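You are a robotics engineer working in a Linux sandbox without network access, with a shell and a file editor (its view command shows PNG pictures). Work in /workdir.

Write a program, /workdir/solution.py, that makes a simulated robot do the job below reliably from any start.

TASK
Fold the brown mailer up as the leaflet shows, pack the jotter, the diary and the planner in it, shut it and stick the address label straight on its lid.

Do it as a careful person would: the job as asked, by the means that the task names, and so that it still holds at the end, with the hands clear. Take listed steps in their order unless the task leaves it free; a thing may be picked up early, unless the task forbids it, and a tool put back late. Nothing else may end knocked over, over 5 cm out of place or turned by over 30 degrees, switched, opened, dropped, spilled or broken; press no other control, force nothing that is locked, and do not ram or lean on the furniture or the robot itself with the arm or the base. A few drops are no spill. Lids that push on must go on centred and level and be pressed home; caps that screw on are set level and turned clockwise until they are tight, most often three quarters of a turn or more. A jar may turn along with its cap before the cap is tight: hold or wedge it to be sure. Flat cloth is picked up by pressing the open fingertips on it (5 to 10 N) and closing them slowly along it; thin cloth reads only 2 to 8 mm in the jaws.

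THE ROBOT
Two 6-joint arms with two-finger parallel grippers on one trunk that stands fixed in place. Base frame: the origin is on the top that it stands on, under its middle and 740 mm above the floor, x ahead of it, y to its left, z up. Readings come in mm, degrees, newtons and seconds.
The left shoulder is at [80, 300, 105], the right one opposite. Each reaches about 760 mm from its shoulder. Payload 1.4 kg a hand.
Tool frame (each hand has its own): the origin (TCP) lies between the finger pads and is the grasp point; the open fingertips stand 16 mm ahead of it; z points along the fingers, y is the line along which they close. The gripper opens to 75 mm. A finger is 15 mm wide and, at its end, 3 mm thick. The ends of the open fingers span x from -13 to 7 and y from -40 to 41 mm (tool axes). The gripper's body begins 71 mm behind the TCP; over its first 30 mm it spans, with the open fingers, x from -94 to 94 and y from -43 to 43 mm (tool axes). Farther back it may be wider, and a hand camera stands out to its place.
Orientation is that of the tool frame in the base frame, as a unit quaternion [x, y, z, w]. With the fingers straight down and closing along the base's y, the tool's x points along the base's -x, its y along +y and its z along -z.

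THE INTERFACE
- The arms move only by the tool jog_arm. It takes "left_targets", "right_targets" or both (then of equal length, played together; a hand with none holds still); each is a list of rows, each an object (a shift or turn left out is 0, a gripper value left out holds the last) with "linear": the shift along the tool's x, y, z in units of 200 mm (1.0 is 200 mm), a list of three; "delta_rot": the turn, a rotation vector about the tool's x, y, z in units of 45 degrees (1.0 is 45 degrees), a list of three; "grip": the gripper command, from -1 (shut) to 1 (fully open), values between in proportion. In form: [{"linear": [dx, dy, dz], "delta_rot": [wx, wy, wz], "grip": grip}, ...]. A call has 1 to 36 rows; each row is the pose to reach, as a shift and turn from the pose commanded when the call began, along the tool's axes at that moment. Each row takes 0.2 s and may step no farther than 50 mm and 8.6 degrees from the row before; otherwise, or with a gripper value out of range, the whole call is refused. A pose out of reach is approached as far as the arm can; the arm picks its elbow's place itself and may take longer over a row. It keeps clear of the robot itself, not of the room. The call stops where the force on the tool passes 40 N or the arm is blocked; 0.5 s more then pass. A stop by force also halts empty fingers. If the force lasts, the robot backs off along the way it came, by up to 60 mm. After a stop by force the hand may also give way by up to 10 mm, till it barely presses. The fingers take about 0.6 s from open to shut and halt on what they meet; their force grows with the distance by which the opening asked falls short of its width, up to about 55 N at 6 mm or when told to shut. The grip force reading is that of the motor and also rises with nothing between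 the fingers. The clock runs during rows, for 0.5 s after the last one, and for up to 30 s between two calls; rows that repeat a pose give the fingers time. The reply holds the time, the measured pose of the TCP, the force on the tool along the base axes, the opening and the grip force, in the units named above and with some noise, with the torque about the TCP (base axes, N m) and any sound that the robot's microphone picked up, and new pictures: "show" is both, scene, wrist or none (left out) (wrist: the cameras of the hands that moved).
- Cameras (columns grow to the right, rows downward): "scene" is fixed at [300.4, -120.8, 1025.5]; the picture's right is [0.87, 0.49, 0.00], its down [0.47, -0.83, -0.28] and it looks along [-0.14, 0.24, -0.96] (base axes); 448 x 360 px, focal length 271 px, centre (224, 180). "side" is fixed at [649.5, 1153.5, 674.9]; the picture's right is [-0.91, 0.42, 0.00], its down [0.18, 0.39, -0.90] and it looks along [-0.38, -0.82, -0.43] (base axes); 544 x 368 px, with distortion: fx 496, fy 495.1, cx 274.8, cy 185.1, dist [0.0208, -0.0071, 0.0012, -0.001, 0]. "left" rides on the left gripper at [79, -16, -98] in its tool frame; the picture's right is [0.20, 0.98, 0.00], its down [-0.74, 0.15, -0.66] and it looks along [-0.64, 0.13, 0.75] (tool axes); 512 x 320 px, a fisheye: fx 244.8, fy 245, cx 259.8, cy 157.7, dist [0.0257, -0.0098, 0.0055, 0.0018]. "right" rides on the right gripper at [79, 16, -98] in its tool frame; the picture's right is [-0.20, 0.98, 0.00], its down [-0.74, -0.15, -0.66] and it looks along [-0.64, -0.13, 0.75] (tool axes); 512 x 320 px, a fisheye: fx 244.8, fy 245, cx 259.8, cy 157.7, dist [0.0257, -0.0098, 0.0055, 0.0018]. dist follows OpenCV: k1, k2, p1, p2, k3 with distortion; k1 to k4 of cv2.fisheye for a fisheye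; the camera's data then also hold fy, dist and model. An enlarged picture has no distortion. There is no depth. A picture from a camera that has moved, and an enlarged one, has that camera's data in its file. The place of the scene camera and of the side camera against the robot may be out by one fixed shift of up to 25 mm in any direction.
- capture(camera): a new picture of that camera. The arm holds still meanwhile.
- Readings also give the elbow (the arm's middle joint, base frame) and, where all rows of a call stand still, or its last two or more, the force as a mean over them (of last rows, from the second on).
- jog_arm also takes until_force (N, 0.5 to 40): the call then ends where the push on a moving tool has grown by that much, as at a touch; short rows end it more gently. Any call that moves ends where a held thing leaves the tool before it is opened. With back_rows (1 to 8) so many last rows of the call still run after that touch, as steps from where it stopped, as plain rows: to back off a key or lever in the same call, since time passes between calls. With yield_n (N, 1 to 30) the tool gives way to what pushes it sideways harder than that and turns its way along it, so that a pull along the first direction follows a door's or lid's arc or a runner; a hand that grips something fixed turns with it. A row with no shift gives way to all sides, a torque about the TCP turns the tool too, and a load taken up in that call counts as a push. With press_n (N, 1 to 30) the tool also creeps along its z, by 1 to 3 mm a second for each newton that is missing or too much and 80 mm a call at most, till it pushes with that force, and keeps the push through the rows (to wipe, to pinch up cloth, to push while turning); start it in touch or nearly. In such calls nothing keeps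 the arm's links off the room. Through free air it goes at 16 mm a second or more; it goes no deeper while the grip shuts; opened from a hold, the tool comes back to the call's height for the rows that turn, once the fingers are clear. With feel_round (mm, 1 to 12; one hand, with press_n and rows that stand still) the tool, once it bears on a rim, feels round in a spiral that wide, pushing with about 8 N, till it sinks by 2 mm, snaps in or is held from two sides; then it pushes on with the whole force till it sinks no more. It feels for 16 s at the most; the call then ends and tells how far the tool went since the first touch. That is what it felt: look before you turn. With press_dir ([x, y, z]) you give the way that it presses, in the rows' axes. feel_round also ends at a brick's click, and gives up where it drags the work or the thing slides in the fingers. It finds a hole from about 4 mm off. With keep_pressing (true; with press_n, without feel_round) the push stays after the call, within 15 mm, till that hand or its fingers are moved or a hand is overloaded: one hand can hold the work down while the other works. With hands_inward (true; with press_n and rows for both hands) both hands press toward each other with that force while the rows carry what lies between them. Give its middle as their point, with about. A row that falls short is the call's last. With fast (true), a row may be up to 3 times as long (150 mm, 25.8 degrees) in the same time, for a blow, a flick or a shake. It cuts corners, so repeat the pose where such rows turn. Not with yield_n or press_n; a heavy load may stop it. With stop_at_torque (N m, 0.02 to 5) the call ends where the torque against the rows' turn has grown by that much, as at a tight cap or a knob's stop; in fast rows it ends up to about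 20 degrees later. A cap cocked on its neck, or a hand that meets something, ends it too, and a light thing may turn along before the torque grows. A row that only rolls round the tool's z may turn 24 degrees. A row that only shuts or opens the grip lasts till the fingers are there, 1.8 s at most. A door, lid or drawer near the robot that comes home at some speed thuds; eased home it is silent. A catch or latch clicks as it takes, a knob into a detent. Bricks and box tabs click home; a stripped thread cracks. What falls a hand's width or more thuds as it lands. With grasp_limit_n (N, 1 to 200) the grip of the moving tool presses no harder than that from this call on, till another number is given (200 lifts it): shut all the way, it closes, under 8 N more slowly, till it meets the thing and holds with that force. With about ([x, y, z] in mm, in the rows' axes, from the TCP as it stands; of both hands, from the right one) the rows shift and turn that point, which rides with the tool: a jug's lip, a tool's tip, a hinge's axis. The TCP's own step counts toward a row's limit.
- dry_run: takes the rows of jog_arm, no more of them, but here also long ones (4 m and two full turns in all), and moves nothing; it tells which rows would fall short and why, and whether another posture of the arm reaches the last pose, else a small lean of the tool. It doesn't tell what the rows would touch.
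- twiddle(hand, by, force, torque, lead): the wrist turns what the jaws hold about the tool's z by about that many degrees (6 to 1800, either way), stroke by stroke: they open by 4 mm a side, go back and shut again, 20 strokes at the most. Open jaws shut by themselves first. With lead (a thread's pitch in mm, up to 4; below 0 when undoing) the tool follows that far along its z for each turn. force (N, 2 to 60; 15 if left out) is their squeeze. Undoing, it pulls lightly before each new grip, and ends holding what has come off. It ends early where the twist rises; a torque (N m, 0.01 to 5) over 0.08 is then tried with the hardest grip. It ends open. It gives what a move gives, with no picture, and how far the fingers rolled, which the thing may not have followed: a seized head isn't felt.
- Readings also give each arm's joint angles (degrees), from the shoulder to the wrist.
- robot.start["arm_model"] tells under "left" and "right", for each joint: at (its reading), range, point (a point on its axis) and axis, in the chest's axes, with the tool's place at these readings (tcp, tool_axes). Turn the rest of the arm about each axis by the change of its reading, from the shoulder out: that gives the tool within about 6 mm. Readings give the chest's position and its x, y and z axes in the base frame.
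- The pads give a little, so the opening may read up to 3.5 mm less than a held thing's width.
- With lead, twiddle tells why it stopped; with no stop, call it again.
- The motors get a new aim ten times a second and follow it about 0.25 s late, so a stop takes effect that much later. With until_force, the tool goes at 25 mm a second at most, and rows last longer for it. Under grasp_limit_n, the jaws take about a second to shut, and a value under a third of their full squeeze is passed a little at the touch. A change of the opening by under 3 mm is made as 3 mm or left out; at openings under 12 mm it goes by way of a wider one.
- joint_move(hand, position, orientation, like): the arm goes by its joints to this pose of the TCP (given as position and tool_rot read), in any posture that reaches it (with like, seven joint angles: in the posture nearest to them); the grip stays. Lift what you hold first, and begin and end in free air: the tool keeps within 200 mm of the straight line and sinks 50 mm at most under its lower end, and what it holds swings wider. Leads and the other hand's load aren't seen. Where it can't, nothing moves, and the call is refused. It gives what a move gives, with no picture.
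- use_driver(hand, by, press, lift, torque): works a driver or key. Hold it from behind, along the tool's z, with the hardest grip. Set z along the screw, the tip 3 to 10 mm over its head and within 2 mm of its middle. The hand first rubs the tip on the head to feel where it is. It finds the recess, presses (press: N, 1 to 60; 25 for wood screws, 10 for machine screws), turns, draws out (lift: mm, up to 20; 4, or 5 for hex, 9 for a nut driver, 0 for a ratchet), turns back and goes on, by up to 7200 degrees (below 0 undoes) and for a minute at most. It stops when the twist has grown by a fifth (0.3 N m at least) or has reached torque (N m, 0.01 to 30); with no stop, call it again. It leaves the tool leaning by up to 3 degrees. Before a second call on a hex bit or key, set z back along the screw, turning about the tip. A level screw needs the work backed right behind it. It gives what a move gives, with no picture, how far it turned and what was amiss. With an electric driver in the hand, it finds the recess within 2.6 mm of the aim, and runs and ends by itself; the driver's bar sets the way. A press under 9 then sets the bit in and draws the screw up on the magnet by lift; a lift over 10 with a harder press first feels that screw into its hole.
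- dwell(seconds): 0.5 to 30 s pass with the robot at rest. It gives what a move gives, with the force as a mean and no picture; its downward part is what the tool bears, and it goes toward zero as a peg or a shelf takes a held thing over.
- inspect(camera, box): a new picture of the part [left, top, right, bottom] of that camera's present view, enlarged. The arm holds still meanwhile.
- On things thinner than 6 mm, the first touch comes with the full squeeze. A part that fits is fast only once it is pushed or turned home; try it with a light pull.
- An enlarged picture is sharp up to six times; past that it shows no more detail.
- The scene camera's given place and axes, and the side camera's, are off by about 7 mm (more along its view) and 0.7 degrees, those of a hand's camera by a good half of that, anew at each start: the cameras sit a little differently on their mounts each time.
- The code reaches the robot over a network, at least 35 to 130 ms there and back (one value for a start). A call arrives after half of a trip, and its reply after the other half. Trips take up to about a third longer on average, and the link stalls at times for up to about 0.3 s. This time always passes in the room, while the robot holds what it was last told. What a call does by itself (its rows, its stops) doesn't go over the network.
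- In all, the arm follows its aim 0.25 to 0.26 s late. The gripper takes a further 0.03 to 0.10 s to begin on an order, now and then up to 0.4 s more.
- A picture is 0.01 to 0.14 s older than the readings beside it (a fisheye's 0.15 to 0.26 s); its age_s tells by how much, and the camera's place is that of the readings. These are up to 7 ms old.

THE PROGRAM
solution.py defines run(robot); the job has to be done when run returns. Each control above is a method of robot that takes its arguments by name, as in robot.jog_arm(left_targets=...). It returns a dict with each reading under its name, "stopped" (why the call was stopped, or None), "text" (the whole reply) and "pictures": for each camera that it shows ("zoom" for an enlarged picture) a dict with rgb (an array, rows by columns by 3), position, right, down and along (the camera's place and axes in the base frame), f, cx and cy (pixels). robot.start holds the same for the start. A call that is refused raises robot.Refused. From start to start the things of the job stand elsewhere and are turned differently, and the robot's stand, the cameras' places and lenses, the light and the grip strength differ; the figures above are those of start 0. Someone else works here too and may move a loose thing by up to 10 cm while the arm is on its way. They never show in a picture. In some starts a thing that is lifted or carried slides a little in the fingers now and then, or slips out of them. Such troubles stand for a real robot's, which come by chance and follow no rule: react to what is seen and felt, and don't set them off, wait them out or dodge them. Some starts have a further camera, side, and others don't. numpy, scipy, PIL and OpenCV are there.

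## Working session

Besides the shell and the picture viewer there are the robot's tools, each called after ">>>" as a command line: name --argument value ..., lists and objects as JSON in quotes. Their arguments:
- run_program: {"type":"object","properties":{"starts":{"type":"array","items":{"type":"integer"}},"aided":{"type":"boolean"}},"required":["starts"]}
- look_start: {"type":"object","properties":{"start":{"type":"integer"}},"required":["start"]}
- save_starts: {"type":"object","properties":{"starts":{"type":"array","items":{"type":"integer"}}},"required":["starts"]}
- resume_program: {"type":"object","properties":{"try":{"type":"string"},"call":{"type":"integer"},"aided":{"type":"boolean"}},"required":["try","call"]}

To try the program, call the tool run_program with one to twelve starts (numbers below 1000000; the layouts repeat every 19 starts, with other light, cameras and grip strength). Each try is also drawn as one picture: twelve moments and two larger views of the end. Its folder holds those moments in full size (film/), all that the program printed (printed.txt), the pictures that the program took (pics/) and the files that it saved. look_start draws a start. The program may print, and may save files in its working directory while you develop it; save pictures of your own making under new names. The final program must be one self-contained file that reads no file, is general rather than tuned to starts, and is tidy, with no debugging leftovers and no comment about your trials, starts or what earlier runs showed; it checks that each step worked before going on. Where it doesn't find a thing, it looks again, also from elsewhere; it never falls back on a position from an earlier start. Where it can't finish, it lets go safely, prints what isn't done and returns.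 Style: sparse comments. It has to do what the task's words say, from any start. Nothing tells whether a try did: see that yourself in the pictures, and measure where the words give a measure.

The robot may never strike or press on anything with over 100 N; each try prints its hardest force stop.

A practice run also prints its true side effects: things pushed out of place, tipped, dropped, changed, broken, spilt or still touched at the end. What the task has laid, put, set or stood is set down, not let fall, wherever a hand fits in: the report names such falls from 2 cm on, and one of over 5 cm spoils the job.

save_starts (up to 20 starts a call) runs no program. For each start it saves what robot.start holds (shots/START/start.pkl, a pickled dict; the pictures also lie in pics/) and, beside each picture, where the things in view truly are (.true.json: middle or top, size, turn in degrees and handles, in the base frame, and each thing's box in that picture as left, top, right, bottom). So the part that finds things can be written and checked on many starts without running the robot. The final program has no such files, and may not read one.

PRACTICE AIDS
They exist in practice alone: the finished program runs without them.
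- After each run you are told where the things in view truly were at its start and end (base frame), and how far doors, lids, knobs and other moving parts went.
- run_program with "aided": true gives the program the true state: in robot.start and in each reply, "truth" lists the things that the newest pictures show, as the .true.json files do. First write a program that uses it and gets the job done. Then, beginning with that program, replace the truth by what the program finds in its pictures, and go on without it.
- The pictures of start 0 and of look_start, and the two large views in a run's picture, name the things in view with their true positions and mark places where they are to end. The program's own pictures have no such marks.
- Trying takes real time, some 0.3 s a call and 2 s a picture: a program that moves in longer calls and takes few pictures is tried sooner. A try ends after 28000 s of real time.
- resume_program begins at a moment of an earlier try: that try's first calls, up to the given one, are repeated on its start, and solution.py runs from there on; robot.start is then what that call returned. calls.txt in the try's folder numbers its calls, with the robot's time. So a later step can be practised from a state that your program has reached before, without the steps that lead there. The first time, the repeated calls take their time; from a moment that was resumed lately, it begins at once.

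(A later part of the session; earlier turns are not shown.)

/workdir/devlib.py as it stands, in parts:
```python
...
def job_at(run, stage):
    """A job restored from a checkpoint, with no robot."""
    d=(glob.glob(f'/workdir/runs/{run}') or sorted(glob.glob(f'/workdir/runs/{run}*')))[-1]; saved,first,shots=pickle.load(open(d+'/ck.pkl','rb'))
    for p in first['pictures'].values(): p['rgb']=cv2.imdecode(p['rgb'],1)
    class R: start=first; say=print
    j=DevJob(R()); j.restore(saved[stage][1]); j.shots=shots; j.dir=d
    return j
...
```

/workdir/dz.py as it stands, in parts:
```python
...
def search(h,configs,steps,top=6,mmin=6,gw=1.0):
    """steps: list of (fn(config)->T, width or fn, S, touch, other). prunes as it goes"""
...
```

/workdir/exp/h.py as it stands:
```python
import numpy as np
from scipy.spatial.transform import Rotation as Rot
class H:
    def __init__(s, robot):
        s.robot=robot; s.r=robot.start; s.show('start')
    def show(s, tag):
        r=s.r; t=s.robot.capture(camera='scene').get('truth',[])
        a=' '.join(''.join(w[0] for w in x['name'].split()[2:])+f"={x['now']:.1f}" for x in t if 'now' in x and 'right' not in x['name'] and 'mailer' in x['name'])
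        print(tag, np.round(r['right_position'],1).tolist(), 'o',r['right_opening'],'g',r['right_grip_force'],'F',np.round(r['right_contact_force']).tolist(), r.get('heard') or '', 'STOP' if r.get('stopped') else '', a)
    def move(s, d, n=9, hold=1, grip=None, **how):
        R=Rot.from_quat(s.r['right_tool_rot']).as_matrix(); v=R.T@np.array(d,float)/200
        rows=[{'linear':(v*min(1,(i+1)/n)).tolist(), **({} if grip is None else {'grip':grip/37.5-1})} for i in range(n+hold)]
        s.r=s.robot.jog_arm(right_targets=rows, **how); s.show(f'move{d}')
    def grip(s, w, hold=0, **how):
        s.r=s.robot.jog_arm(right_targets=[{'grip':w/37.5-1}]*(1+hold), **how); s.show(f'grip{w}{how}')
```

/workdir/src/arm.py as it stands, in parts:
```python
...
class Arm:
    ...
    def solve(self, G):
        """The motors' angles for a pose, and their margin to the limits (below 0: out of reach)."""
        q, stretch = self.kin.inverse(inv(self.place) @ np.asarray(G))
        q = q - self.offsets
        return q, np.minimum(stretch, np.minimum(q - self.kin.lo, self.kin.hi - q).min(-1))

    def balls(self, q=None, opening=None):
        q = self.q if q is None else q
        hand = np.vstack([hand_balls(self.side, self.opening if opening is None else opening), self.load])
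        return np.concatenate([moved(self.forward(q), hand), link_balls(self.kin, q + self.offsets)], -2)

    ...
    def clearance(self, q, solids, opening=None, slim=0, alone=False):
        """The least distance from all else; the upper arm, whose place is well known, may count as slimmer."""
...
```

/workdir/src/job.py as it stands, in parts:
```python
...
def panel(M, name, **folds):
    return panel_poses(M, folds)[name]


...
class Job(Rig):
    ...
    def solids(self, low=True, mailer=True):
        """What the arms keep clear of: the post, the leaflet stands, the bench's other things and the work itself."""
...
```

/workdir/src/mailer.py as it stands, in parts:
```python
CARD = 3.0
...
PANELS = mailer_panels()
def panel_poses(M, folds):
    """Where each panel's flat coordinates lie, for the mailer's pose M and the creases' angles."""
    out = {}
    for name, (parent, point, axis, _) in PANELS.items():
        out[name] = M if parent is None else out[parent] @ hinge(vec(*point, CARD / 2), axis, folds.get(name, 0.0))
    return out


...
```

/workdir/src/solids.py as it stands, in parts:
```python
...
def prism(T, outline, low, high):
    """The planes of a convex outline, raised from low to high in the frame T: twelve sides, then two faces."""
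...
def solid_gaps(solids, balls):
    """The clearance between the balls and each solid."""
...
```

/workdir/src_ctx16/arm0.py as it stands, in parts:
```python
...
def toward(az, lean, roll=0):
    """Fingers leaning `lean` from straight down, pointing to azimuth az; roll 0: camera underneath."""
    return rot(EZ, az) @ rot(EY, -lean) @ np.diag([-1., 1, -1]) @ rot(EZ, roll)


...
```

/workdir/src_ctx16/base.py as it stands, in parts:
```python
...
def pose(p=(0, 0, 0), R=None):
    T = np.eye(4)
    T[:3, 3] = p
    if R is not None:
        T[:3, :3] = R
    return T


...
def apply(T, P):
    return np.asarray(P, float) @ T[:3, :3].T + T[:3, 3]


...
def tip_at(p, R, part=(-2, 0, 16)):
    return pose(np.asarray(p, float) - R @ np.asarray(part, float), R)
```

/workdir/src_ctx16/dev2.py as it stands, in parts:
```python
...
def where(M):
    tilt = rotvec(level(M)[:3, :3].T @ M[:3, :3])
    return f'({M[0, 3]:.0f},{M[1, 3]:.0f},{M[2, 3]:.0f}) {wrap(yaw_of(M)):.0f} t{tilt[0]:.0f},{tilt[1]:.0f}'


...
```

```bash
cd /workdir; cat devlib.py; cat src/mailer.py; cat src/solids.py; grep -n "def toward" -A12 src/base.py; grep -n "def tip_at" -A6 src/base.py;  A=x N=50 ./lg.sh 089_start170 9 11
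```

```text
import json,pickle,glob,sys,os
from PIL import Image
for _f in ("base","kin","model","solids","mailer","camera","fit","match","arm","eyes","job","dev","dev2"): exec(open(f'/workdir/src/{_f}.py').read())
def load(f):
    f=f[:-4] if f.endswith('.png') else f
    c=json.load(open(f+'.json')); c['rgb']=np.array(Image.open(f+'.png').convert('RGB')); return View(c)
def save(im,f='v/a.png'): Image.fromarray(im).save(f)
def tile(ims,cols):
    h=max(i.shape[0] for i in ims); w=max(i.shape[1] for i in ims)
    out=np.zeros((h*((len(ims)+cols-1)//cols),w*cols,3),'u1')
    for k,i in enumerate(ims): out[k//cols*h:k//cols*h+i.shape[0],k%cols*w:k%cols*w+i.shape[1]]=i if i.ndim==3 else i[...,None]
    return out
def truth0(i):
    T={}
    for f in glob.glob(f'/workdir/shots/{i}/pics/*.true.json'):
        for t in json.load(open(f))['things']: T.setdefault(t['name'],t)
    return T
def true_M(i):
    T=truth0(i); c=np.array(T['brown mailer']['centre'][:2]); return pose((*c,0),rot(EZ,T['brown mailer']['yaw']-90))
np.set_printoptions(precision=1,suppress=True,linewidth=200)
def overlay(v,C,M,folds,edges=None,k=1):
    im=(v.rgb*(0.6+0.4*v.clear[...,None])).astype('u1'); im=cv2.resize(im,None,fx=k,fy=k,interpolation=cv2.INTER_CUBIC)
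    for n,T in panel_poses(M,folds).items():
        cv2.polylines(im,[np.round(((np.clip(v.project(apply(T,CORNERS[n]),C),-2e3,2e3)+.5)*k-.5)*16).astype('i4')],True,(0,255,255),1,cv2.LINE_AA,4)
    if edges is not None:
        for a,b in (edges.found+.5)*k: cv2.circle(im,(int(a),int(b)),1,(255,0,0),-1)
    return im
def job_at(run, stage):
    """A job restored from a checkpoint, with no robot."""
    d=(glob.glob(f'/workdir/runs/{run}') or sorted(glob.glob(f'/workdir/runs/{run}*')))[-1]; saved,first,shots=pickle.load(open(d+'/ck.pkl','rb'))
    for p in first['pictures'].values(): p['rgb']=cv2.imdecode(p['rgb'],1)
    class R: start=first; say=print
    j=DevJob(R()); j.restore(saved[stage][1]); j.shots=shots; j.dir=d
    return j
def why(j, arm, G, opening=None, skip=()):
    """margin, and the nearest things"""
    q,m=arm.solve(G); b=arm.balls(q,opening); S=j.solids()
    names=['pole','polefoot','rear','tall','table','low','feeder']+list(j.books)+list(PANELS)
    g=dict(zip(names,solid_gaps(S,b))); g['own']=ball_gap(b[:-16],j.columns[arm.side]); g['other']=ball_gap(b,arm.other.balls())
    return round(float(m)), [(k,round(float(v))) for k,v in sorted(g.items(),key=lambda t:t[1]) if k not in skip][:4]

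def part(b): return ['tip','fin','fin','wedge','fin2','wedge','wedge'][b%7] if b<14 else 'body%d'%((b-14)//4) if b<26 else ['m1','m2','m3','stalk','stalk','cam'][b-26] if b<32 else 'up' if b<38 else 'fore' if b<45 else ['link3','wrist','swing'][b-45]
def pairs(a,b,n=4):
    d=np.linalg.norm(a[:,None,:3]-b[None,:,:3],axis=-1)-a[:,None,3]-b[None,:,3]; out={}
    for k in np.argsort(d.ravel())[:200]:
        i,j=np.unravel_index(k,d.shape); out.setdefault((part(i),part(j)),round(d[i,j]))
    return list(out.items())[:n]
def read_balls(j,arm,r):
    arm.read(r); return np.vstack([moved(arm.shown,hand_balls(arm.side,arm.opening)),link_balls(arm.kin,arm.q)])
def pics(run,kind='zoom'):
    """log index -> picture file"""
    d=sorted(glob.glob(f'/workdir/runs/{run}'))[-1]; saved,_,shots=pickle.load(open(d+'/ck.pkl','rb')); L=pickle.load(open(d+'/log.pkl','rb')); off=saved[min(saved)][0]
    fs=sorted([f for f in glob.glob(d+'/pics/*.png') if not os.path.basename(f).startswith('000')],key=lambda z:int(os.path.basename(z).split('_')[0]))
    calls=[i for i,l in enumerate(L) if l[0] in('inspect','capture')]
    return {i+off:f for i,f in zip(calls,fs[len(fs)-len(calls):])}
def near(P,n): return P[min(P,key=lambda k:(abs(k-n),k))]
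def img(f): return np.array(Image.open(f).convert('RGB'))
# builds the list of looks with truth: lookset(runs) -> dicts with view
def lookset(*runs):
    out=[]
    for run in runs:
      for d in sorted(glob.glob(f'/workdir/runs/{run}*')):
        if not os.path.exists(d+'/ck.pkl'): continue
        saved,_,shots=pickle.load(open(d+'/ck.pkl','rb')); L=pickle.load(open(d+'/log.pkl','rb'))
        off=saved[min(saved)][0]
        zs=[(z,json.load(open(z[:-4]+'.json'))) for z in sorted(glob.glob(d+'/pics/*zoom.png'),key=lambda z:int(os.path.basename(z).split('_')[0]))]
        calls=[i for i,l in enumerate(L) if l[0]=='inspect']; zs=zs[len(zs)-len(calls):]
        for s in shots:
            i=s['n']-off-1
            if i not in calls: continue
            z,c=zs[calls.index(i)]
            if abs(c['cx']-L[i][2]['pictures']['zoom']['cx'])>.2: print('mismatch',d,s['n']); continue
            out.append({**s,'file':z,'run':os.path.basename(d)})
    return out
def view_of(s):
    c=json.load(open(s['file'][:-4]+'.json')); c['rgb']=np.array(Image.open(s['file']).convert('RGB')); v=View(c,s['grey']); v.T=s['T']
    v.clear=np.unpackbits(s['clear'])[:v.card.size].reshape(v.card.shape).astype('f4'); return v
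CARD = 3.0
BROWN = vec(0.16, 0.22)


def mirrored(half):
    return half + [(x, -y) for x, y in half[::-1]]


def mailer_panels():
    """Each panel: its parent, its crease (a point, and the axis that folds it in) and its outline on the flat blank."""
    notch = [(124 - 11 * math.cos(a), 11 * math.sin(a)) for a in np.radians([15, 45, 70, 90])]
    round_end = [(-275 - 22 * math.sin(a), 60.3 + 22 * math.cos(a)) for a in np.radians([90, 68, 45, 22, 0])]
    wing = [(-126.5, 87.5), (-128, 96), (-132, 105), (-139, 114.5), (-149, 124), (-162, 134.5), (-176, 143),
            (-212, 143), (-232, 87.5)]
    ear = [(62, 95), (122, 95), (119.5, 125), (105.5, 149.5), (65.5, 149.5), (62, 146)]
    inner = [(56.2, 169.8), (53.3, 233), (42, 233), (41, 235.7), (22, 235.7), (21, 233)]
    inner += [(-x, y) for x, y in inner[::-1]]
    panels = {
        'base': (None, None, None, mirrored([(-59, 98), (59, 98)])),
        'front': ('base', (59, 0), -EY, mirrored(notch + [(124, 95), (59, 95)])),
        'back': ('base', (-59, 0), EY, mirrored([(-124, 95), (-59, 95)])),
        'lid': ('back', (-124, 0), EY, mirrored([(-239, 87.5), (-124, 87.5)])),
        'tuck': ('lid', (-239, 0), EY, mirrored(round_end + [(-239, 82.3)])),
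    }
    for s, tag in ((1, '+'), (-1, '-')):
        for name, parent, y, outline in (
                ('front ear', 'front', 95, ear),
                ('back ear', 'back', 95, [(-x, y) for x, y in ear]),
                ('wing', 'lid', 87.5, wing),
                ('outer', 'base', 98, [(-60.5, 98), (60.5, 98), (60.5, 163.3), (-60.5, 163.3)]),
                ('top', 'outer' + tag, 163.3, [(-56.5, 163.3), (56.5, 163.3), (56.5, 169.8), (-56.5, 169.8)]),
                ('inner', 'top' + tag, 169.8, inner)):
            panels[name + tag] = (parent, (0, s * y), s * EX, [(u, s * v) for u, v in outline])
    return panels


PANELS = mailer_panels()


def panel_poses(M, folds):
    """Where each panel's flat coordinates lie, for the mailer's pose M and the creases' angles."""
    out = {}
    for name, (parent, point, axis, _) in PANELS.items():
        out[name] = M if parent is None else out[parent] @ hinge(vec(*point, CARD / 2), axis, folds.get(name, 0.0))
    return out


def inside(outline, P):
    """Which of the points lie within the outline."""
    hit = np.zeros(P.shape[:-1], bool)
    for (x0, y0), (x1, y1) in zip(outline, outline[1:] + outline[:1]):
        if y0 != y1:
            hit ^= ((y0 > P[..., 1]) != (y1 > P[..., 1])) & (P[..., 0] < x0 + (P[..., 1] - y0) * (x1 - x0) / (y1 - y0))
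    return hit


def rim(name, spacing):
    """Points along a panel's outline, with outward normals."""
    outline = np.array(PANELS[name][3], float)
    after = np.roll(outline, -1, 0)
    turn = np.sign(np.sum(outline[:, 0] * after[:, 1] - outline[:, 1] * after[:, 0]))
    points, normals = [], []
    for a, b in zip(outline, after):
        length = np.linalg.norm(b - a)
        n = max(1, round(length / spacing))
        for t in (np.arange(n) + 0.5) / n:
            points.append([*(a + t * (b - a)), 0])
            normals.append(turn * vec(b[1] - a[1], a[0] - b[0], 0) / length)
    return np.array(points), np.array(normals)


def corners(name):
    """The outline with enough points on its sides to bend in a fisheye picture."""
    outline = np.array(PANELS[name][3], float)
    sides = [np.linspace(a, b, math.ceil(np.linalg.norm(b - a) / 30), endpoint=False) for a, b in zip(outline, np.roll(outline, -1, 0))]
    return np.array([(*p, CARD / 2) for p in np.vstack(sides)])


RIMS = {name: rim(name, 5) for name in PANELS}
CORNERS = {name: corners(name) for name in PANELS}


def crease_frame(M, folds, name):
    """On the crease: x leads from the parent out into the unfolded panel, y is the way it folds, z runs along."""
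    parent, point, axis, _ = PANELS[name]
    return panel_poses(M, folds)[parent] @ pose((*point, CARD / 2), np.column_stack([np.cross(EZ, axis), EZ, axis]))
def hand_balls(side, opening):
    """The hand as balls (x, y, z, radius) in tool axes."""
    finger = np.array([(-2, 2, 10, 7), (-6, 3, -3, 10), (-8, 5, -20, 13), (-28, 6, -24, 12), (-10, 10, -42, 16),
                       (-38, 10, -44, 16), (-66, 11, -52, 14)], float) + (0, opening / 2, 0, 0)
    half, s = max(31, opening / 2 + 17), -1 if side == 'left' else 1
    body = [(x, y, -72, 18) for x in (-78, -44, -10) for y in np.linspace(-half, half, 4)]
    rest = [(-44, 0, -100, 33), (-44, 0, -135, 34), (-44, 0, -166, 36),
            (15, 5 * s, -116, 10), (50, 11 * s, -112, 10), (86, 17 * s, -105, 19)]
    return np.vstack([finger, finger * (1, -1, 1, 1), body, rest])


def moved(T, balls):
    centres = balls[:, :3] @ np.swapaxes(T[..., :3, :3], -1, -2) + T[..., None, :3, 3]
    return np.concatenate([centres, np.broadcast_to(balls[:, 3:], centres.shape[:-1] + (1,))], -1)


def link_balls(kin, q):
    """The arm as sixteen balls; the last is the motor that stands out from the wrist."""
    p, t = kin.skeleton(q), np.linspace(0, 1, 8)[:, None]
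    across = np.cross(EZ, p[..., :1, :] - kin.foot) / kin.shoulder.real
    centres = [p[..., i, None, :] + u * (p[..., i + 1, None, :] - p[..., i, None, :]) for i, u in ((0, t[2:]), (1, t[1:]), (2, t[3::4]))]
    centres = np.concatenate(centres + [p[..., 3:, :] + 0.65 * np.cross(p[..., 3:, :] - p[..., 2:3, :], across)], -2)
    return np.concatenate([centres, np.full(centres.shape[:-1] + (1,), 40.0)], -1)


def forearm_balls(kin, q):
    """The forearm sets out from beside the elbow, where it hides more than the line between its joints would."""
    shoulder, elbow, end, _ = kin.skeleton(q)
    corner = elbow + 0.23 * np.cross(end - elbow, unit(np.cross(EZ, shoulder - kin.foot)))
    return np.array([(*(corner + t * (end - corner)), 38) for t in (0.05, 0.2, 0.35, 0.5)])


def ball_gap(a, b):
    a, b = a[..., :, None, :], b[..., None, :, :]
    d = np.linalg.norm(a[..., :3] - b[..., :3], axis=-1) - a[..., 3] - b[..., 3]
    return d.min((-1, -2))


def prism(T, outline, low, high):
    """The planes of a convex outline, raised from low to high in the frame T: twelve sides, then two faces."""
    hull = cv2.convexHull(np.array(outline, np.float32))[:, 0].astype(float)
    hull, sides = np.resize(hull, (12, 2)), np.resize(np.roll(hull, -1, 0) - hull, (12, 2))
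    flat = sides[:, ::-1] * (1, -1) / np.linalg.norm(sides, axis=1)[:, None]
    normals = np.vstack([np.c_[flat, np.zeros(12)], EZ, -EZ]) @ T[:3, :3].T
    return np.c_[normals, np.r_[(flat * hull).sum(1), high, -low] + normals @ T[:3, 3]]


def block(T, x, y, low, high):
    return prism(T, [(x[0], y[0]), (x[1], y[0]), (x[1], y[1]), (x[0], y[1])], low, high)


def post(p, r, high):
    return prism(pose((*p[:2], 0)), [(r * math.cos(a), r * math.sin(a)) for a in np.arange(8) * math.pi / 4], 0, high)


def solid_gaps(solids, balls):
    """The clearance between the balls and each solid."""
    planes = np.asarray(solids, np.float32).transpose(1, 0, 2)
    points = balls[..., :3].astype(np.float32)
    d = [points @ p[:, :3].T - p[:, 3] for p in planes]
    side, face = np.maximum.reduce(d[:12]), np.maximum(d[12], d[13])
    depth = np.hypot(np.maximum(side, 0), np.maximum(face, 0)) + np.minimum(np.maximum(side, face), 0)
    return (depth - balls[..., 3:]).min(-2)
101:def toward(az, lean, roll=0):
102-    """Fingers leaning from straight down toward an azimuth; at roll 0 the camera trails them."""
103-    return rot(EZ, az) @ rot(EY, -lean) @ DOWN @ rot(EZ, roll)
104-
105-
106-def tip_at(p, R, part=(-2, 0, 16)):
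107-    return pose(np.asarray(p, float) - R @ np.asarray(part, float), R)
106:def tip_at(p, R, part=(-2, 0, 16)):
107-    return pose(np.asarray(p, float) - R @ np.asarray(part, float), R)
runs/089_start170
[182] stage 9 set_for_roll[-1] 00:17:09
[183] l 520.0 [329, 231, 47] e [-1, 0, 0] 1 F [0, -1, 2] o 2.1 
[184] look (274,144,0) 6 f=86 fe-=98 b=78 l=-14 | m6 err (0,-0,-0) -0 l=15
[185] r 526.6 [142, -34, 147] e [1, 3, -1] 0 F [0, -2, -2] o 0.0 
[186] r 527.6 [141, -36, 148] e [0, 1, 1] 0 F [0, 1, -1] o 0.0 
[187] r 531.7 [233, 4, 141] e [-2, -1, -1] 0 F [-2, -2, 0] o 0.0 
[188] r 533.7 [173, -33, 164] e [0, 0, -1] 0 F [0, 1, -2] o 0.0 
[189] r 539.9 [501, -271, 192] e [1, -1, 2] 0 F [-1, 0, -1] o 0.0 
[190] r 540.8 [499, -270, 189] e [-1, 0, -1] 0 F [1, 0, 0] o 0.0 
[191] l 544.0 [362, 185, 47] e [-1, 0, 0] 1 F [3, 0, 1] o 2.1 
[192] l 545.0 [362, 185, 47] e [-1, -1, 0] 0 F [1, 0, 0] o 30.2 
[193] look (265,155,0) -35 f=86 fe-=98 b=84 l=-11 | m5 err (1,-0,-0) 0 
[194] l 546.2 [358, 185, 46] e [0, 1, -1] 0 F [3, -2, 0] o 30.2 
[195] l 547.2 [358, 185, 46] e [0, 1, -1] 0 F [2, 0, 0] o 2.1 
[196] l 548.0 [358, 185, 45] e [0, 1, 1] 0 F [0, 0, 5] o 2.1 
[196] stage 10 roll_side[-1] 00:17:38
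[197] look (264,156,0) -35 f=90 fe-=98 b=84 l=-11 | m5 err (1,-0,-0) -0 
[198] r 558.2 [233, -69, 45] e [68, -55, -23] 23 F [0, -1, 1] o 0.0 
[199] r 560.1 [166, -14, 66] e [1, 0, -1] 0 F [0, -1, 2] o 0.0 
[200] r 563.1 [218, 63, 109] e [-2, -2, -4] 1 F [-3, -3, 0] o 0.0 
[201] r 565.0 [213, 56, 90] e [1, 4, 7] 2 F [-2, -1, 4] o 50.2 
[202] ! 572.9 [219, 74, 38] e [-1, 4, 1] 1 F [0, 0, 1] o 9.6 {'stopped': 'stopped in row 33 (right hand): the held thing left the tool; the commanded pose is now th', 'he
[203] r 573.9 [220, 73, 38] e [-1, 4, 1] 1 F [2, 3, 3] o 8.6 
[204] r 575.2 [220, 73, 38] e [-1, 4, 1] 1 F [0, 0, 1] o 9.1 
[205] r 577.8 [219, 73, 27] e [-1, 3, 8] 2 F [0, -1, 16] o 9.6 
[206] r 578.7 [219, 69, 20] e [-1, 0, 1] 0 F [-2, -3, 1] o 20.3 
[207] r 580.5 [220, 69, 108] e [-1, -1, 1] 0 F [-2, -5, -2] o 20.3 
[208] l 581.6 [359, 186, 46] e [1, 1, 1] 0 F [-2, 0, 0] o 51.7 
[209] l 583.0 [370, 201, 96] e [0, -1, 0] 0 F [-2, 0, -1] o 51.7 
[210] r 590.4 [498, -270, 191] e [-2, 0, 1] 0 F [3, 0, 1] o 20.3 
[211] look (265,158,0) -35 f=90 b=88 l=-12 | m5 err (1,-1,-0) -0 f=-5
[211] stage 11 hold_for[1] 00:18:21
```

```bash
cd /workdir; cat > t_rb.py <<'E'
from devlib import *
js=[job_at(r,10) for r in ('089_start170','088_start158','089_start175')]
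out=[]
for az,lean,roll,(px,py) in product(range(70,151,10),(30,40,50,60,70),(-90,-45,0,30,60,90,135),[(-190,-122),(-200,-128)]):
    worst=[]
    for j in js[:1]:
        arm=j.right; M=j.M
        def at(a,off): return tip_at(apply(panel(M,'back',back=a),(px,py,-off)),M[:3,:3]@toward(az,lean,roll))
        path=[at(60,9)@pose((0,0,-45)),at(60,9),at(80,3),at(97,3)]
        q,m=arm.solve(path)
        if m.min()<3: break
        c0=arm.clearance(q,j.solids(True,False),0).min()
        c1=99
        for P,a in zip(path[1:],(68,84,100)):
            b=arm.balls(arm.solve(P)[0],0); keep=[i for i in range(len(b)) if i not in(0,7)]
            S=[prism(T,PANELS[n][3],0,CARD) for n,T in panel_poses(M,{**j.folds,'back':a,'lid':-6}).items()]
            c1=min(c1,solid_gaps(S,b[keep]).min())
        out.append((round(min(m.min()*2,c0,c1+12,25),1),az,lean,roll,px,round(m.min()),round(c0),round(c1)))
out.sort(reverse=True)
for o in out[:25]: print(*o)
j=js[0]; print(j.folds, where(j.M))
E
python3 t_rb.py
```

```text
5.2 150 30 135 -200 12 27 -7
5.0 150 50 0 -200 49 35 -7
5.0 140 70 0 -200 31 29 -7
4.9 150 30 135 -190 13 27 -7
4.9 140 60 0 -200 44 31 -7
4.7 150 40 30 -200 42 30 -7
4.7 140 50 30 -200 55 13 -7
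4.7 120 30 90 -200 24 20 -7
4.6 150 70 -45 -190 29 11 -7
4.6 150 60 -45 -190 41 11 -7
4.5 150 60 -45 -200 42 5 -6
4.4 140 60 30 -200 45 8 -8
4.3 150 40 -45 -200 42 5 -8
4.3 140 50 0 -200 57 26 -8
4.3 140 30 0 -200 34 5 -8
4.2 150 60 0 -200 41 36 -8
4.2 150 40 135 -200 11 29 -8
4.2 150 40 0 -200 43 24 -8
4.2 130 70 0 -200 29 9 -8
4.1 150 50 30 -200 47 32 -8
4.1 150 50 -45 -190 43 11 -8
4.1 140 40 30 -200 48 9 -8
4.1 110 30 90 -200 12 6 -8
4.0 150 70 0 -200 33 38 -8
4.0 140 60 30 -190 44 7 -8
{'front': 90, 'front ear+': np.float64(-17.1674088419509), 'front ear-': np.float64(96.67802627232922), 'back': 85, 'lid': np.float64(-11.51704123891289), 'back ear+': np.float64(-1.9920504622025719), 'back ear-': np.float64(97.37805411374737), 'outer-': np.float64(48.58698260825219)} (265,154,0) -35 t0,0
```

```bash
cd /workdir; cat > t_rb.py <<'E'
from devlib import *
js=[job_at(r,10) for r in ('089_start170','088_start158','089_start175')]
out=[]
for az,lean,roll in product(range(90,141,10),(10,20,30,40,50),(-135,-90,-45,0,30,60,90,120)):
    worst=[]
    for j in js:
        arm=j.right; M=j.M
        def at(a,off): return tip_at(apply(panel(M,'back',back=a),(-200,-125,-off)),M[:3,:3]@toward(az,lean,roll))
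        path=[at(60,14)@pose((0,0,-45)),at(60,14),at(80,8),at(97,8)]
        q,m=arm.solve(path)
        c0=arm.clearance(q,j.solids(True,False),0).min()
        c1=c2=99
        for P,a,l in zip(path[1:],(68,80,93),(-12,0,8)):
            b=arm.balls(arm.solve(P)[0],0); keep=[i for i in range(len(b)) if i not in(0,1,2,7,8,9)]
            S=[prism(T,PANELS[n][3],0,CARD) for n,T in panel_poses(M,{**j.folds,'back':a,'lid':l}).items()]
            c1=min(c1,solid_gaps(S,b[keep]).min()); c2=min(c2,solid_gaps(S,b[[1,2,8,9]]).min())
        worst.append((m.min(),c0,c1,c2))
    m,c0,c1,c2=np.min(worst,0)
    out.append((round(min(m*2,c0,c1+8,c2+20,25),1),az,lean,roll,round(m),round(c0),round(c1),round(c2)))
out.sort(reverse=True)
for o in out[:16]: print(*o)
E
python3 t_rb.py
```

```text
10.4 140 40 0 44 11 9 -10
10.0 110 10 90 6 15 3 -10
9.9 140 30 120 16 20 13 -10
9.8 140 20 120 16 28 11 -10
9.6 120 20 90 22 20 11 -10
9.6 110 20 90 12 13 12 -10
9.5 120 30 90 23 22 13 -11
9.4 130 20 90 21 29 5 -11
9.1 140 40 120 15 15 14 -11
9.0 140 50 30 53 9 10 -11
9.0 140 50 0 55 22 10 -11
8.6 130 20 120 4 24 13 -10
8.5 140 10 120 5 28 0 -11
8.4 130 30 120 4 22 13 -10
8.0 140 20 90 18 19 0 -11
8.0 130 10 120 4 24 9 -11
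```

```bash
cd /workdir; for d in runs/088_* runs/089_*; do sed -n "/stage 25 /,/stage 26 /p" $d/log.txt | grep "^\[[0-9]*\] [l!] " | grep " o 4[4-7]" | head -1 | cut -c1-120 | sed "s/^/${d#runs\/} /"; done; cat exp/h.py - > solution.py <<'E'
def run(robot):
    h=H(robot)
    h.grip(40,grasp_limit_n=200)
    z=Rot.from_quat(h.r['right_tool_rot']).as_matrix()[:,2]
    h.move(tuple(np.round(-40*z)),n=3)
    h.move((-40,-60,50),n=5)
    robot.dwell(seconds=10)
    h.show('rest')
E
```

```text
088_start156 [451] l 1279.1 [324, 173, 79] e [0, -5, 6] 2 F [-1, 4, 16] o 45.9 
088_start157 [417] l 1182.0 [323, 172, 78] e [-3, -4, 5] 2 F [-1, 4, 12] o 46.4 
088_start158 [447] l 1293.7 [325, 171, 78] e [0, -5, 5] 2 F [0, 4, 12] o 45.5 
088_start159 [411] l 1185.8 [326, 170, 79] e [0, -4, 6] 2 F [-3, 6, 17] o 46.4 
088_start160 [447] l 1322.9 [326, 169, 80] e [-1, -5, 7] 2 F [-3, 6, 19] o 45.8 
088_start161 [417] l 1224.0 [319, 175, 79] e [-1, -4, 6] 2 F [-2, 6, 18] o 46.2 
088_start162 [428] l 1193.8 [316, 174, 78] e [-6, -3, 5] 3 F [-2, 6, 21] o 46.4 
088_start163 [420] l 1165.6 [324, 170, 77] e [1, -3, 4] 1 F [-4, 2, 7] o 46.4 
088_start165 [398] l 1130.8 [324, 172, 80] e [-2, -5, 6] 2 F [-1, 3, 14] o 46.2 
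088_start166 [403] l 1136.4 [321, 171, 79] e [-2, -4, 6] 2 F [-2, 6, 19] o 46.2 
088_start167 [418] l 1209.3 [317, 171, 79] e [-2, -4, 6] 2 F [-3, 6, 20] o 46.2 
089_start168 [428] l 1190.3 [321, 171, 77] e [-2, -3, 4] 1 F [-1, 5, 13] o 45.6 
089_start169 [504] l 1444.6 [319, 171, 78] e [-3, -2, 5] 2 F [-1, 4, 18] o 45.5 
089_start170 [426] l 1183.3 [324, 176, 78] e [-1, -3, 5] 2 F [-2, 3, 13] o 46.0 
089_start171 [421] l 1270.2 [324, 171, 78] e [0, -4, 5] 2 F [-1, 4, 14] o 45.6 
089_start172 [408] l 1157.7 [323, 170, 78] e [-2, -4, 5] 2 F [-4, 7, 18] o 46.4 
089_start173 [443] l 1263.0 [318, 173, 80] e [-1, -4, 7] 2 F [-4, 7, 20] o 45.8 
089_start174 [422] l 1224.2 [321, 169, 78] e [-1, -5, 5] 2 F [-2, 6, 18] o 46.2 
089_start175 [442] l 1276.5 [326, 170, 78] e [0, -4, 5] 2 F [-2, 2, 12] o 45.9 
089_start176 [402] l 1177.0 [323, 171, 81] e [-2, -5, 8] 2 F [-4, 6, 21] o 46.2 
089_start177 [451] l 1254.7 [325, 172, 79] e [-1, -4, 5] 2 F [-2, 4, 14] o 46.2 
089_start178 [408] l 1162.9 [325, 174, 78] e [-1, -5, 5] 2 F [-2, 3, 14] o 46.3 
089_start179 [482] l 1379.8 [325, 170, 79] e [0, -4, 6] 2 F [0, 3, 12] o 46.2 
```

>>> resume_program --try "092_start195" --call 208 --aided true

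```text
start 195: the program ran to its end; ended at 617 s after 9 calls; force stops 0; side effects: order front is still touched; picture: runs/095_start195/film.png
truly, at the start (base frame, mm): brown mailer middle [212.0, 170.0, 2.0], turned 85.0 degrees; jotter middle [317.0, -94.0, 8.0], turned 109.0 degrees; brown mailer inside top [208.0, 170.0, 3.0], turned 85.0 degrees; diary middle [195.0, -138.0, 8.0], turned 87.0 degrees; planner middle [74.0, -103.0, 8.0], turned 85.0 degrees; address label middle [176.0, 510.0, 75.0], turned 111.0 degrees; brown mailer right front ear middle [313.0, 283.0, 2.0], turned to -0.0 degrees (shut 90.0, open 0.0); spare roller middle [258.0, -300.0, 17.0], turned 90.0 degrees; brown mailer front wall middle [303.0, 162.0, 2.0], turned to 0.0 degrees (shut 90.0, open 0.0); brown mailer right outer wall middle [224.0, 300.0, 2.0], turned to -0.0 degrees (shut 90.0, open 0.0); brown mailer right wall top middle [227.0, 336.0, 2.0], turned to 0.0 degrees (shut 90.0, open 0.0); brown mailer right inner wall middle [230.0, 371.0, 2.0], turned to 0.0 degrees (shut 90.0, open 0.0); nylon spacer middle [198.0, -450.0, 122.0], turned 90.0 degrees; rubber roller middle [198.0, -450.0, 145.0], turned 90.0 degrees; worn roller middle [198.0, -450.0, 99.0], turned 90.0 degrees; steel collar middle [198.0, -450.0, 167.0], turned 90.0 degrees
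truly, at the end (base frame, mm): brown mailer middle [260.0, 152.0, 2.0], turned 56.0 degrees; jotter middle [348.0, -225.0, 8.0], turned 179.0 degrees; brown mailer inside top [256.0, 154.0, 3.0], turned 56.0 degrees; diary middle [348.0, -322.0, 8.0], turned 0.0 degrees; planner middle [347.0, -418.0, 8.0], turned 0.0 degrees; address label middle [176.0, 510.0, 75.0], turned 111.0 degrees; brown mailer right front ear middle [380.0, 217.0, 33.0], turned to -10.6 degrees (shut 90.0, open 0.0); brown mailer front wall middle [308.0, 119.0, 34.0], turned to 90.3 degrees (shut 90.0, open 0.0); brown mailer left wall top middle [182.0, 37.0, 57.0], turned to 42.7 degrees (shut 90.0, open 0.0); brown mailer left inner wall middle [199.0, 62.0, 73.0], turned to 62.2 degrees (shut 90.0, open 0.0); brown mailer right outer wall middle [333.0, 261.0, 2.0], turned to 0.2 degrees (shut 90.0, open 0.0); brown mailer left outer wall middle [193.0, 54.0, 28.0], turned to 51.7 degrees (shut 90.0, open 0.0); brown mailer right wall top middle [353.0, 290.0, 2.0], turned to 1.0 degrees (shut 90.0, open 0.0); brown mailer left front ear middle [233.0, 55.0, 33.0], turned to 89.5 degrees (shut 90.0, open 0.0); brown mailer left lid wing middle [126.0, 109.0, 121.0], turned to 1.4 degrees (shut 90.0, open 0.0); brown mailer left back ear middle [175.0, 92.0, 36.0], turned to 85.5 degrees (shut 90.0, open 0.0)
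truly, parts that move: brown mailer right front ear turns from 90 (shut) to 0 (open) degrees: -0 at the start, -10.6 to -0 on the way, -10.6 at the end; brown mailer front wall turns from 90 (shut) to 0 (open) degrees: 0 at the start, 0 to 90.3 on the way, 90.3 at the end; brown mailer right outer wall turns from 90 (shut) to 0 (open) degrees: -0 at the start, -0 to 0.2 on the way, 0.2 at the end; brown mailer right wall top turns from 90 (shut) to 0 (open) degrees: 0 at the start, 0 to 1.1 on the way, 1 at the end; brown mailer right inner wall turns from 90 (shut) to 0 (open) degrees: 0 at the start, 0 to 0 on the way, 0 at the end; brown mailer left inner wall turns from 90 (shut) to 0 (open) degrees: 109.7 at the start, 62.2 to 109.7 on the way, 62.2 at the end; brown mailer left outer wall turns from 90 (shut) to 0 (open) degrees: 90 at the start, 51.7 to 90 on the way, 51.7 at the end; brown mailer left front ear turns from 90 (shut) to 0 (open) degrees: 89.6 at the start, 89.5 to 89.6 on the way, 89.5 at the end
start [220.1, 59.4, 44.7] o 8.8 g 14.1 F [1.0, 2.0, 3.0]   liw=109.7 low=90.0 lfe=89.6 lwt=70.4 lbe=89.6 fw=90.1 bw=82.9
grip40{'grasp_limit_n': 200} [220.8, 60.6, 44.5] o 40.1 g 0.3 F [2.0, 1.0, 1.0]   low=88.6 liw=93.7 lfe=89.5 lwt=64.9 lbe=89.3 fw=90.1 bw=82.9
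move(np.float64(12.0), np.float64(-7.0), np.float64(37.0)) [233.4, 55.8, 79.5] o 40.1 g 0.4 F [0.0, 1.0, -1.0]   lwt=49.0 liw=71.6 lfe=89.5 low=81.4 lbe=87.9 fw=90.3 llw=1.4
move(-40, -60, 50) [193.2, -5.8, 131.5] o 40.1 g 0.0 F [2.0, 2.0, 1.0]   fw=90.3 lwt=42.7 liw=62.2 low=51.7 lfe=89.5 llw=1.4 lbe=85.5
rest [193.2, -5.8, 131.5] o 40.1 g 0.0 F [2.0, 2.0, 1.0]   fw=90.3 lwt=42.7 liw=62.2 low=51.7 lfe=89.5 llw=1.4 lbe=85.5
```

```bash
cd /workdir; cp final_092.py solution.py; grep -h "# packed" runs/08[5-9]_*/log.txt | python3 -c "
import sys,re
import numpy as np
R=[];miss=0
for l in sys.stdin:
    m=re.search(r'packed (\w+) (\S+) \((\S+),(\S+),\S+\) (\S+)',l)
    if m: R.append((float(m[2]),float(m[3]),float(m[4]),(float(m[5])+90)%180-90))
    else: miss+=1; print(l.strip())
R=np.array(R); print(len(R),miss); print(np.percentile(R,[0,2,10,50,90,98,100],axis=0).round(1)); print(R[(abs(R[:,2])>10)|(abs(R[:,1])>7)|(abs(R[:,3])>6)])
"; grep -n "BOOK" src/match.py | head; cat src/match.py | sed -n 1,89p; A=x N=24 ./lg.sh 089_start170 18 19; cat ed.py; cat final.py
```

```text
[315] # packed diary 0.513517 False
[313] # packed jotter 0.0 False
[351] # packed diary 0.53183585 False
[333] # packed diary 0.13203344 False
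[319] # packed diary 0.49004817 False
[300] # packed jotter 0.0 False
[335] # packed diary 0.12122776 False
[355] # packed diary 0.1267535 False
[373] # packed diary 0.12673657 False
[392] # packed diary 0.1272728 False
[410] # packed diary 0.12739399 False
[428] # packed diary 0.12681726 False
[446] # packed diary 0.12775178 False
[473] # packed diary 0.12513496 False
[491] # packed diary 0.12435127 False
[509] # packed diary 0.12591562 False
[528] # packed diary 0.10497101 False
[541] # packed diary 0.10378041 False
[554] # packed diary 0.103413194 False
[567] # packed diary 0.10610958 False
[588] # packed diary 0.10279288 False
[602] # packed diary 0.101442486 False
[615] # packed diary 0.103020296 False
[629] # packed diary 0.10155197 False
[644] # packed diary 0.10384193 False
[658] # packed diary 0.10480738 False
[671] # packed diary 0.10371411 False
[315] # packed diary 0.14047876 False
[309] # packed jotter 0.3754548 False
[326] # packed diary 0.41748825 False
[344] # packed planner 0.58698285 False
[303] # packed diary 0.122467905 False
[293] # packed jotter 0.0 False
137 33
[[  0.7  -4.  -10.   -2. ]
 [  0.7  -3.   -7.   -2. ]
 [  0.7  -2.   -4.    0. ]
 [  0.8   0.    0.    0. ]
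 [  0.9   4.    6.    4. ]
 [  0.9   7.    8.    6.6]
 [  0.9  10.   11.    8. ]]
[[ 0.86541134 -3.         -4.          8.        ]
 [ 0.86541736  8.         -1.          2.        ]
 [ 0.89641976 -3.          6.          8.        ]
 [ 0.74523234 10.         -4.          2.        ]
 [ 0.8887166   2.         11.          0.        ]
 [ 0.88941354 -4.          7.          8.        ]]
1:BOOK = vec(54, 85, 16)
2:BOOK_BALLS = np.array([(x, y, 8, 12) for x in (-17, 17) for y in (-32, 0, 32)], float)
BOOK = vec(54, 85, 16)
BOOK_BALLS = np.array([(x, y, 8, 12) for x in (-17, 17) for y in (-32, 0, 32)], float)
COVERS = {'jotter': (-0.35, 0.32), 'diary': (0.36, 0.30), 'planner': (0.35, -0.23)}
SPINE = (0.1, -0.4)
LABEL = (-40, 40, -29, 29)
FEEDER = (-103, 14, -59, 59)


def match(view, image, plane, inner, outer, reach, yaws, step, holes):
    """The pose in the plane at which the image is highest in the inner rectangle over the rest of the outer ones."""
    def grid(half):
        t = np.arange(-math.ceil(half / step), math.ceil(half / step) + 1) * float(step)
        return np.stack([*np.meshgrid(t, t, indexing='ij'), np.zeros((len(t), len(t)))], -1)

    def cover(P, x0, x1, y0, y1):
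        depth = np.minimum(np.minimum(P[..., 0] - x0, x1 - P[..., 0]), np.minimum(P[..., 1] - y0, y1 - P[..., 1]))
        return np.clip(depth / step + 0.5, 0, 1).astype(np.float32)

    def mean(mask):
        visible = cv2.matchTemplate(seen, mask, cv2.TM_CCORR)
        return cv2.matchTemplate(values, mask, cv2.TM_CCORR) / np.maximum(visible, 1), visible / mask.sum()

    near, places = grid(1.3 * np.abs(outer).max()), grid(reach)
    uv = view.project(apply(plane, grid(near.max() + places.max())))
    seen = view.sample(view.clear, uv)
    values = cv2.morphologyEx(view.sample(np.float32(image), uv), cv2.MORPH_CLOSE, np.ones((int(holes / step) | 1,) * 2)) * seen
    best = -9, None
    for yaw in yaws:
        P = near @ rot(EZ, yaw)
        mask = cover(P, *inner)
        (high, a), (low, b) = mean(mask), mean(np.max([cover(P, *r) for r in outer], 0) - mask)
        score = np.where((a > 0.65) & (b > 0.4), high - low, -9)
        at = np.unravel_index(score.argmax(), score.shape)
        if score[at] > best[0]:
            best = score[at], plane @ flat_pose(*places[at][:2], yaw)
    return best


def likeness(view, tint):
    along = view.tint @ np.float32(unit(tint))
    across = np.abs(view.tint @ np.float32(unit(tint)[::-1] * (1, -1)))
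    return np.clip(np.minimum((along - 0.18) / 0.12, (0.45 * along - across) / 0.05), 0, 1)


def spot_book(view, name, near, reach, least, others=()):
    """The book's pose within reach of the given one, or None."""
    plain, purple, top = likeness(view, COVERS[name]), likeness(view, SPINE), pose((0, 0, 13))
    if name == 'diary':  # its orange is stronger than the card's, by how much depends on the light; in glare it is redder
        glare = cv2.medianBlur(plain * np.clip(view.red / 0.04 - 1.5, 0, 1), 5)
        covers = [np.maximum(plain * np.clip((view.tint[..., 0] - floor) / 0.08, 0, 1), glare) for floor in (0.24, 0.4)]
    else:  # glare fades a cover almost to white
        rgb = np.float32(cv2.medianBlur(view.rgb, 3))
        excess = rgb[..., ::2].min(2) - rgb[..., 1] if name == 'planner' else rgb[..., 1] - rgb[..., ::2].max(2) - 10
        covers = [plain, np.maximum(plain, (rgb.max(2) > 235) & (excess > 4))]
    spine = 0.7 * purple
    for T in others:
        corners = view.project(apply(T @ top, [(-30, -46, 0), (30, -46, 0), (30, 46, 0), (-30, 46, 0)]))
        cv2.fillConvexPoly(spine, np.clip(corners, -5e3, 5e3).astype(np.int32), 0)
    T = near @ top
    for reach, yaws, step in ((reach, range(0, 180, 10), 4), (8, range(-10, 11, 2), 1.5)):
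        score, T = max((match(view, np.maximum(cover, spine), T, (-27, 27, -43, 43), [(-35, 35, -51, 51)], reach, yaws, step, 30)
                        for cover in covers), key=lambda found: found[0])
        spot_book.score = score
        if score < 0.3:
            return None
    face = view.project(apply(T, [(x, y, 0) for x in range(-24, 25, 3) for y in range(-45, 46, 3)]))
    doubtful = view.sample(view.clear, face).mean() > 0.85 if name == 'diary' else view.sample(plain, face).mean() < 0.15
    spineless = doubtful and view.sample(purple, face).mean() < 0.025
    spot_book.score = score * (-1 if spineless else 1)
    return T @ inv(top) if score > least and not spineless else None


def spot_label(view, near, reach, turn, outer, contrast):
    """The white label, on its feeder or on whatever else is darker."""
    T = near
    for reach, yaws, step in ((reach, range(-turn, turn + 1, 6), 4), (8, range(-6, 7), 1)):
        score, T = match(view, view.light, T, LABEL, outer + [(-46, 46, -35, 35)], reach, yaws, step, 10)
        spot_label.score = score
        if score < contrast:
            return None
        outer = []
    return T


def printed(view, T):
    """How strongly dark print shows within a label's outline."""
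    uv = view.project(apply(T, np.stack([*np.mgrid[-34:35, -23:24], np.zeros((69, 47))], -1)))
    light = view.sample(view.light, uv)
    return float(np.mean(cv2.morphologyEx(light, cv2.MORPH_BLACKHAT, np.ones((25, 25))) * view.sample(view.clear, uv)))
runs/089_start170
[280] stage 18 pack['jotter', 0] 00:21:05
[281] look (268,83,0) -155 f=90 b=90 l=-12 | m5 err (-1,1,-0) -0 
[282] r 789.5 [501, -270, 189] e [1, 0, -1] 0 F [2, 0, 2] o 74.9 
[283] r 794.2 [309, -229, 78] e [1, -1, -1] 0 F [1, 1, 0] o 74.9 
[284] sight jotter 0.80 [2.5, 1.5] (1,-1,0) -180
[285] r 795.1 [310, -226, 64] e [0, 0, 0] 0 F [-1, 0, 2] o 74.9 
[286] r 797.2 [310, -226, 20] e [-1, 0, 1] 0 F [-1, 0, 2] o 74.9 
[287] r 798.7 [310, -226, 20] e [0, 0, 1] 0 F [0, 0, 2] o 53.0 
[288] ! 800.1 [304, -214, 67] e [37, -294, -37] 23 F [-1, -1, 0] o 0.0 {'stopped': 'stopped in row 4 (right hand): the held thing left the tool; the commanded pose is now
[289] r 801.1 [304, -214, 66] e [0, 0, 0] 0 F [0, 0, 0] o 15.1 
[290] r 802.3 [305, -214, 104] e [1, 0, 0] 0 F [0, -1, -2] o 15.1 
[291] r 806.7 [498, -270, 190] e [-2, 0, 0] 0 F [3, 0, 1] o 15.1 
[292] look (268,83,0) -155 f=90 b=90 l=-12 | m5 err (-1,1,-0) -0 
[293] packed jotter 0.0 False
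[294] find jotter 0.64 (1,-5,0) 178
[295] r 808.5 [498, -269, 191] e [-2, 1, 1] 0 F [-2, 0, 0] o 74.6 
[296] r 813.2 [316, -221, 79] e [2, 1, 0] 1 F [1, 0, 1] o 74.6 
[297] sight jotter 0.82 [0.0, -5.5] (1,1,0) -180
[298] r 814.5 [313, -227, 65] e [-1, 0, 1] 0 F [1, 1, 0] o 74.6 
[299] r 816.7 [313, -227, 19] e [-1, 0, 0] 0 F [1, 1, 1] o 74.6 
[300] r 818.3 [313, -227, 19] e [-1, 0, 0] 0 F [0, 1, 0] o 53.0 
[301] r 824.8 [263, 79, 103] e [-4, -1, -1] 0 F [0, 1, 0] o 53.0 
[302] r 825.8 [267, 80, 104] e [0, 0, 0] 0 F [-2, -4, -1] o 53.0 
[303] in place 12.33 13.38 1.4
def sub(f,a,b,n=1):
    s=open(f).read(); assert s.count(a)>=1,(f,a); assert n!=1 or s.count(a)==1,(f,a,s.count(a)); open(f,'w').write(s.replace(a,b))
def cut(f,a,b,new):
    s=open(f).read(); i=s.index(a); k=s.index(b,i) if b else len(s); open(f,'w').write(s[:i]+new+s[k:])
A,J,F,Y,D,X='src/arm.py','src/job.py','src/fit.py','src/eyes.py','src/dev2.py','src/match.py'
"""Builds the finished solution.py."""
import re, py_compile
parts = [open(f'src/{f}.py').read().strip('\n') for f in 'base kin solids mailer camera fit match arm eyes job main'.split()]
text = '\n\n\n'.join(parts) + '\n'
text = ''.join(l for l in text.splitlines(True) if not re.search(r'self\.note\(|spot_\w+\.score = |import least_squares', l))
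assert 'note(' not in text and '.score' not in text
open('solution.py', 'w').write(text)
py_compile.compile('solution.py', doraise=True)
print(len(text.splitlines()), 'lines')
```

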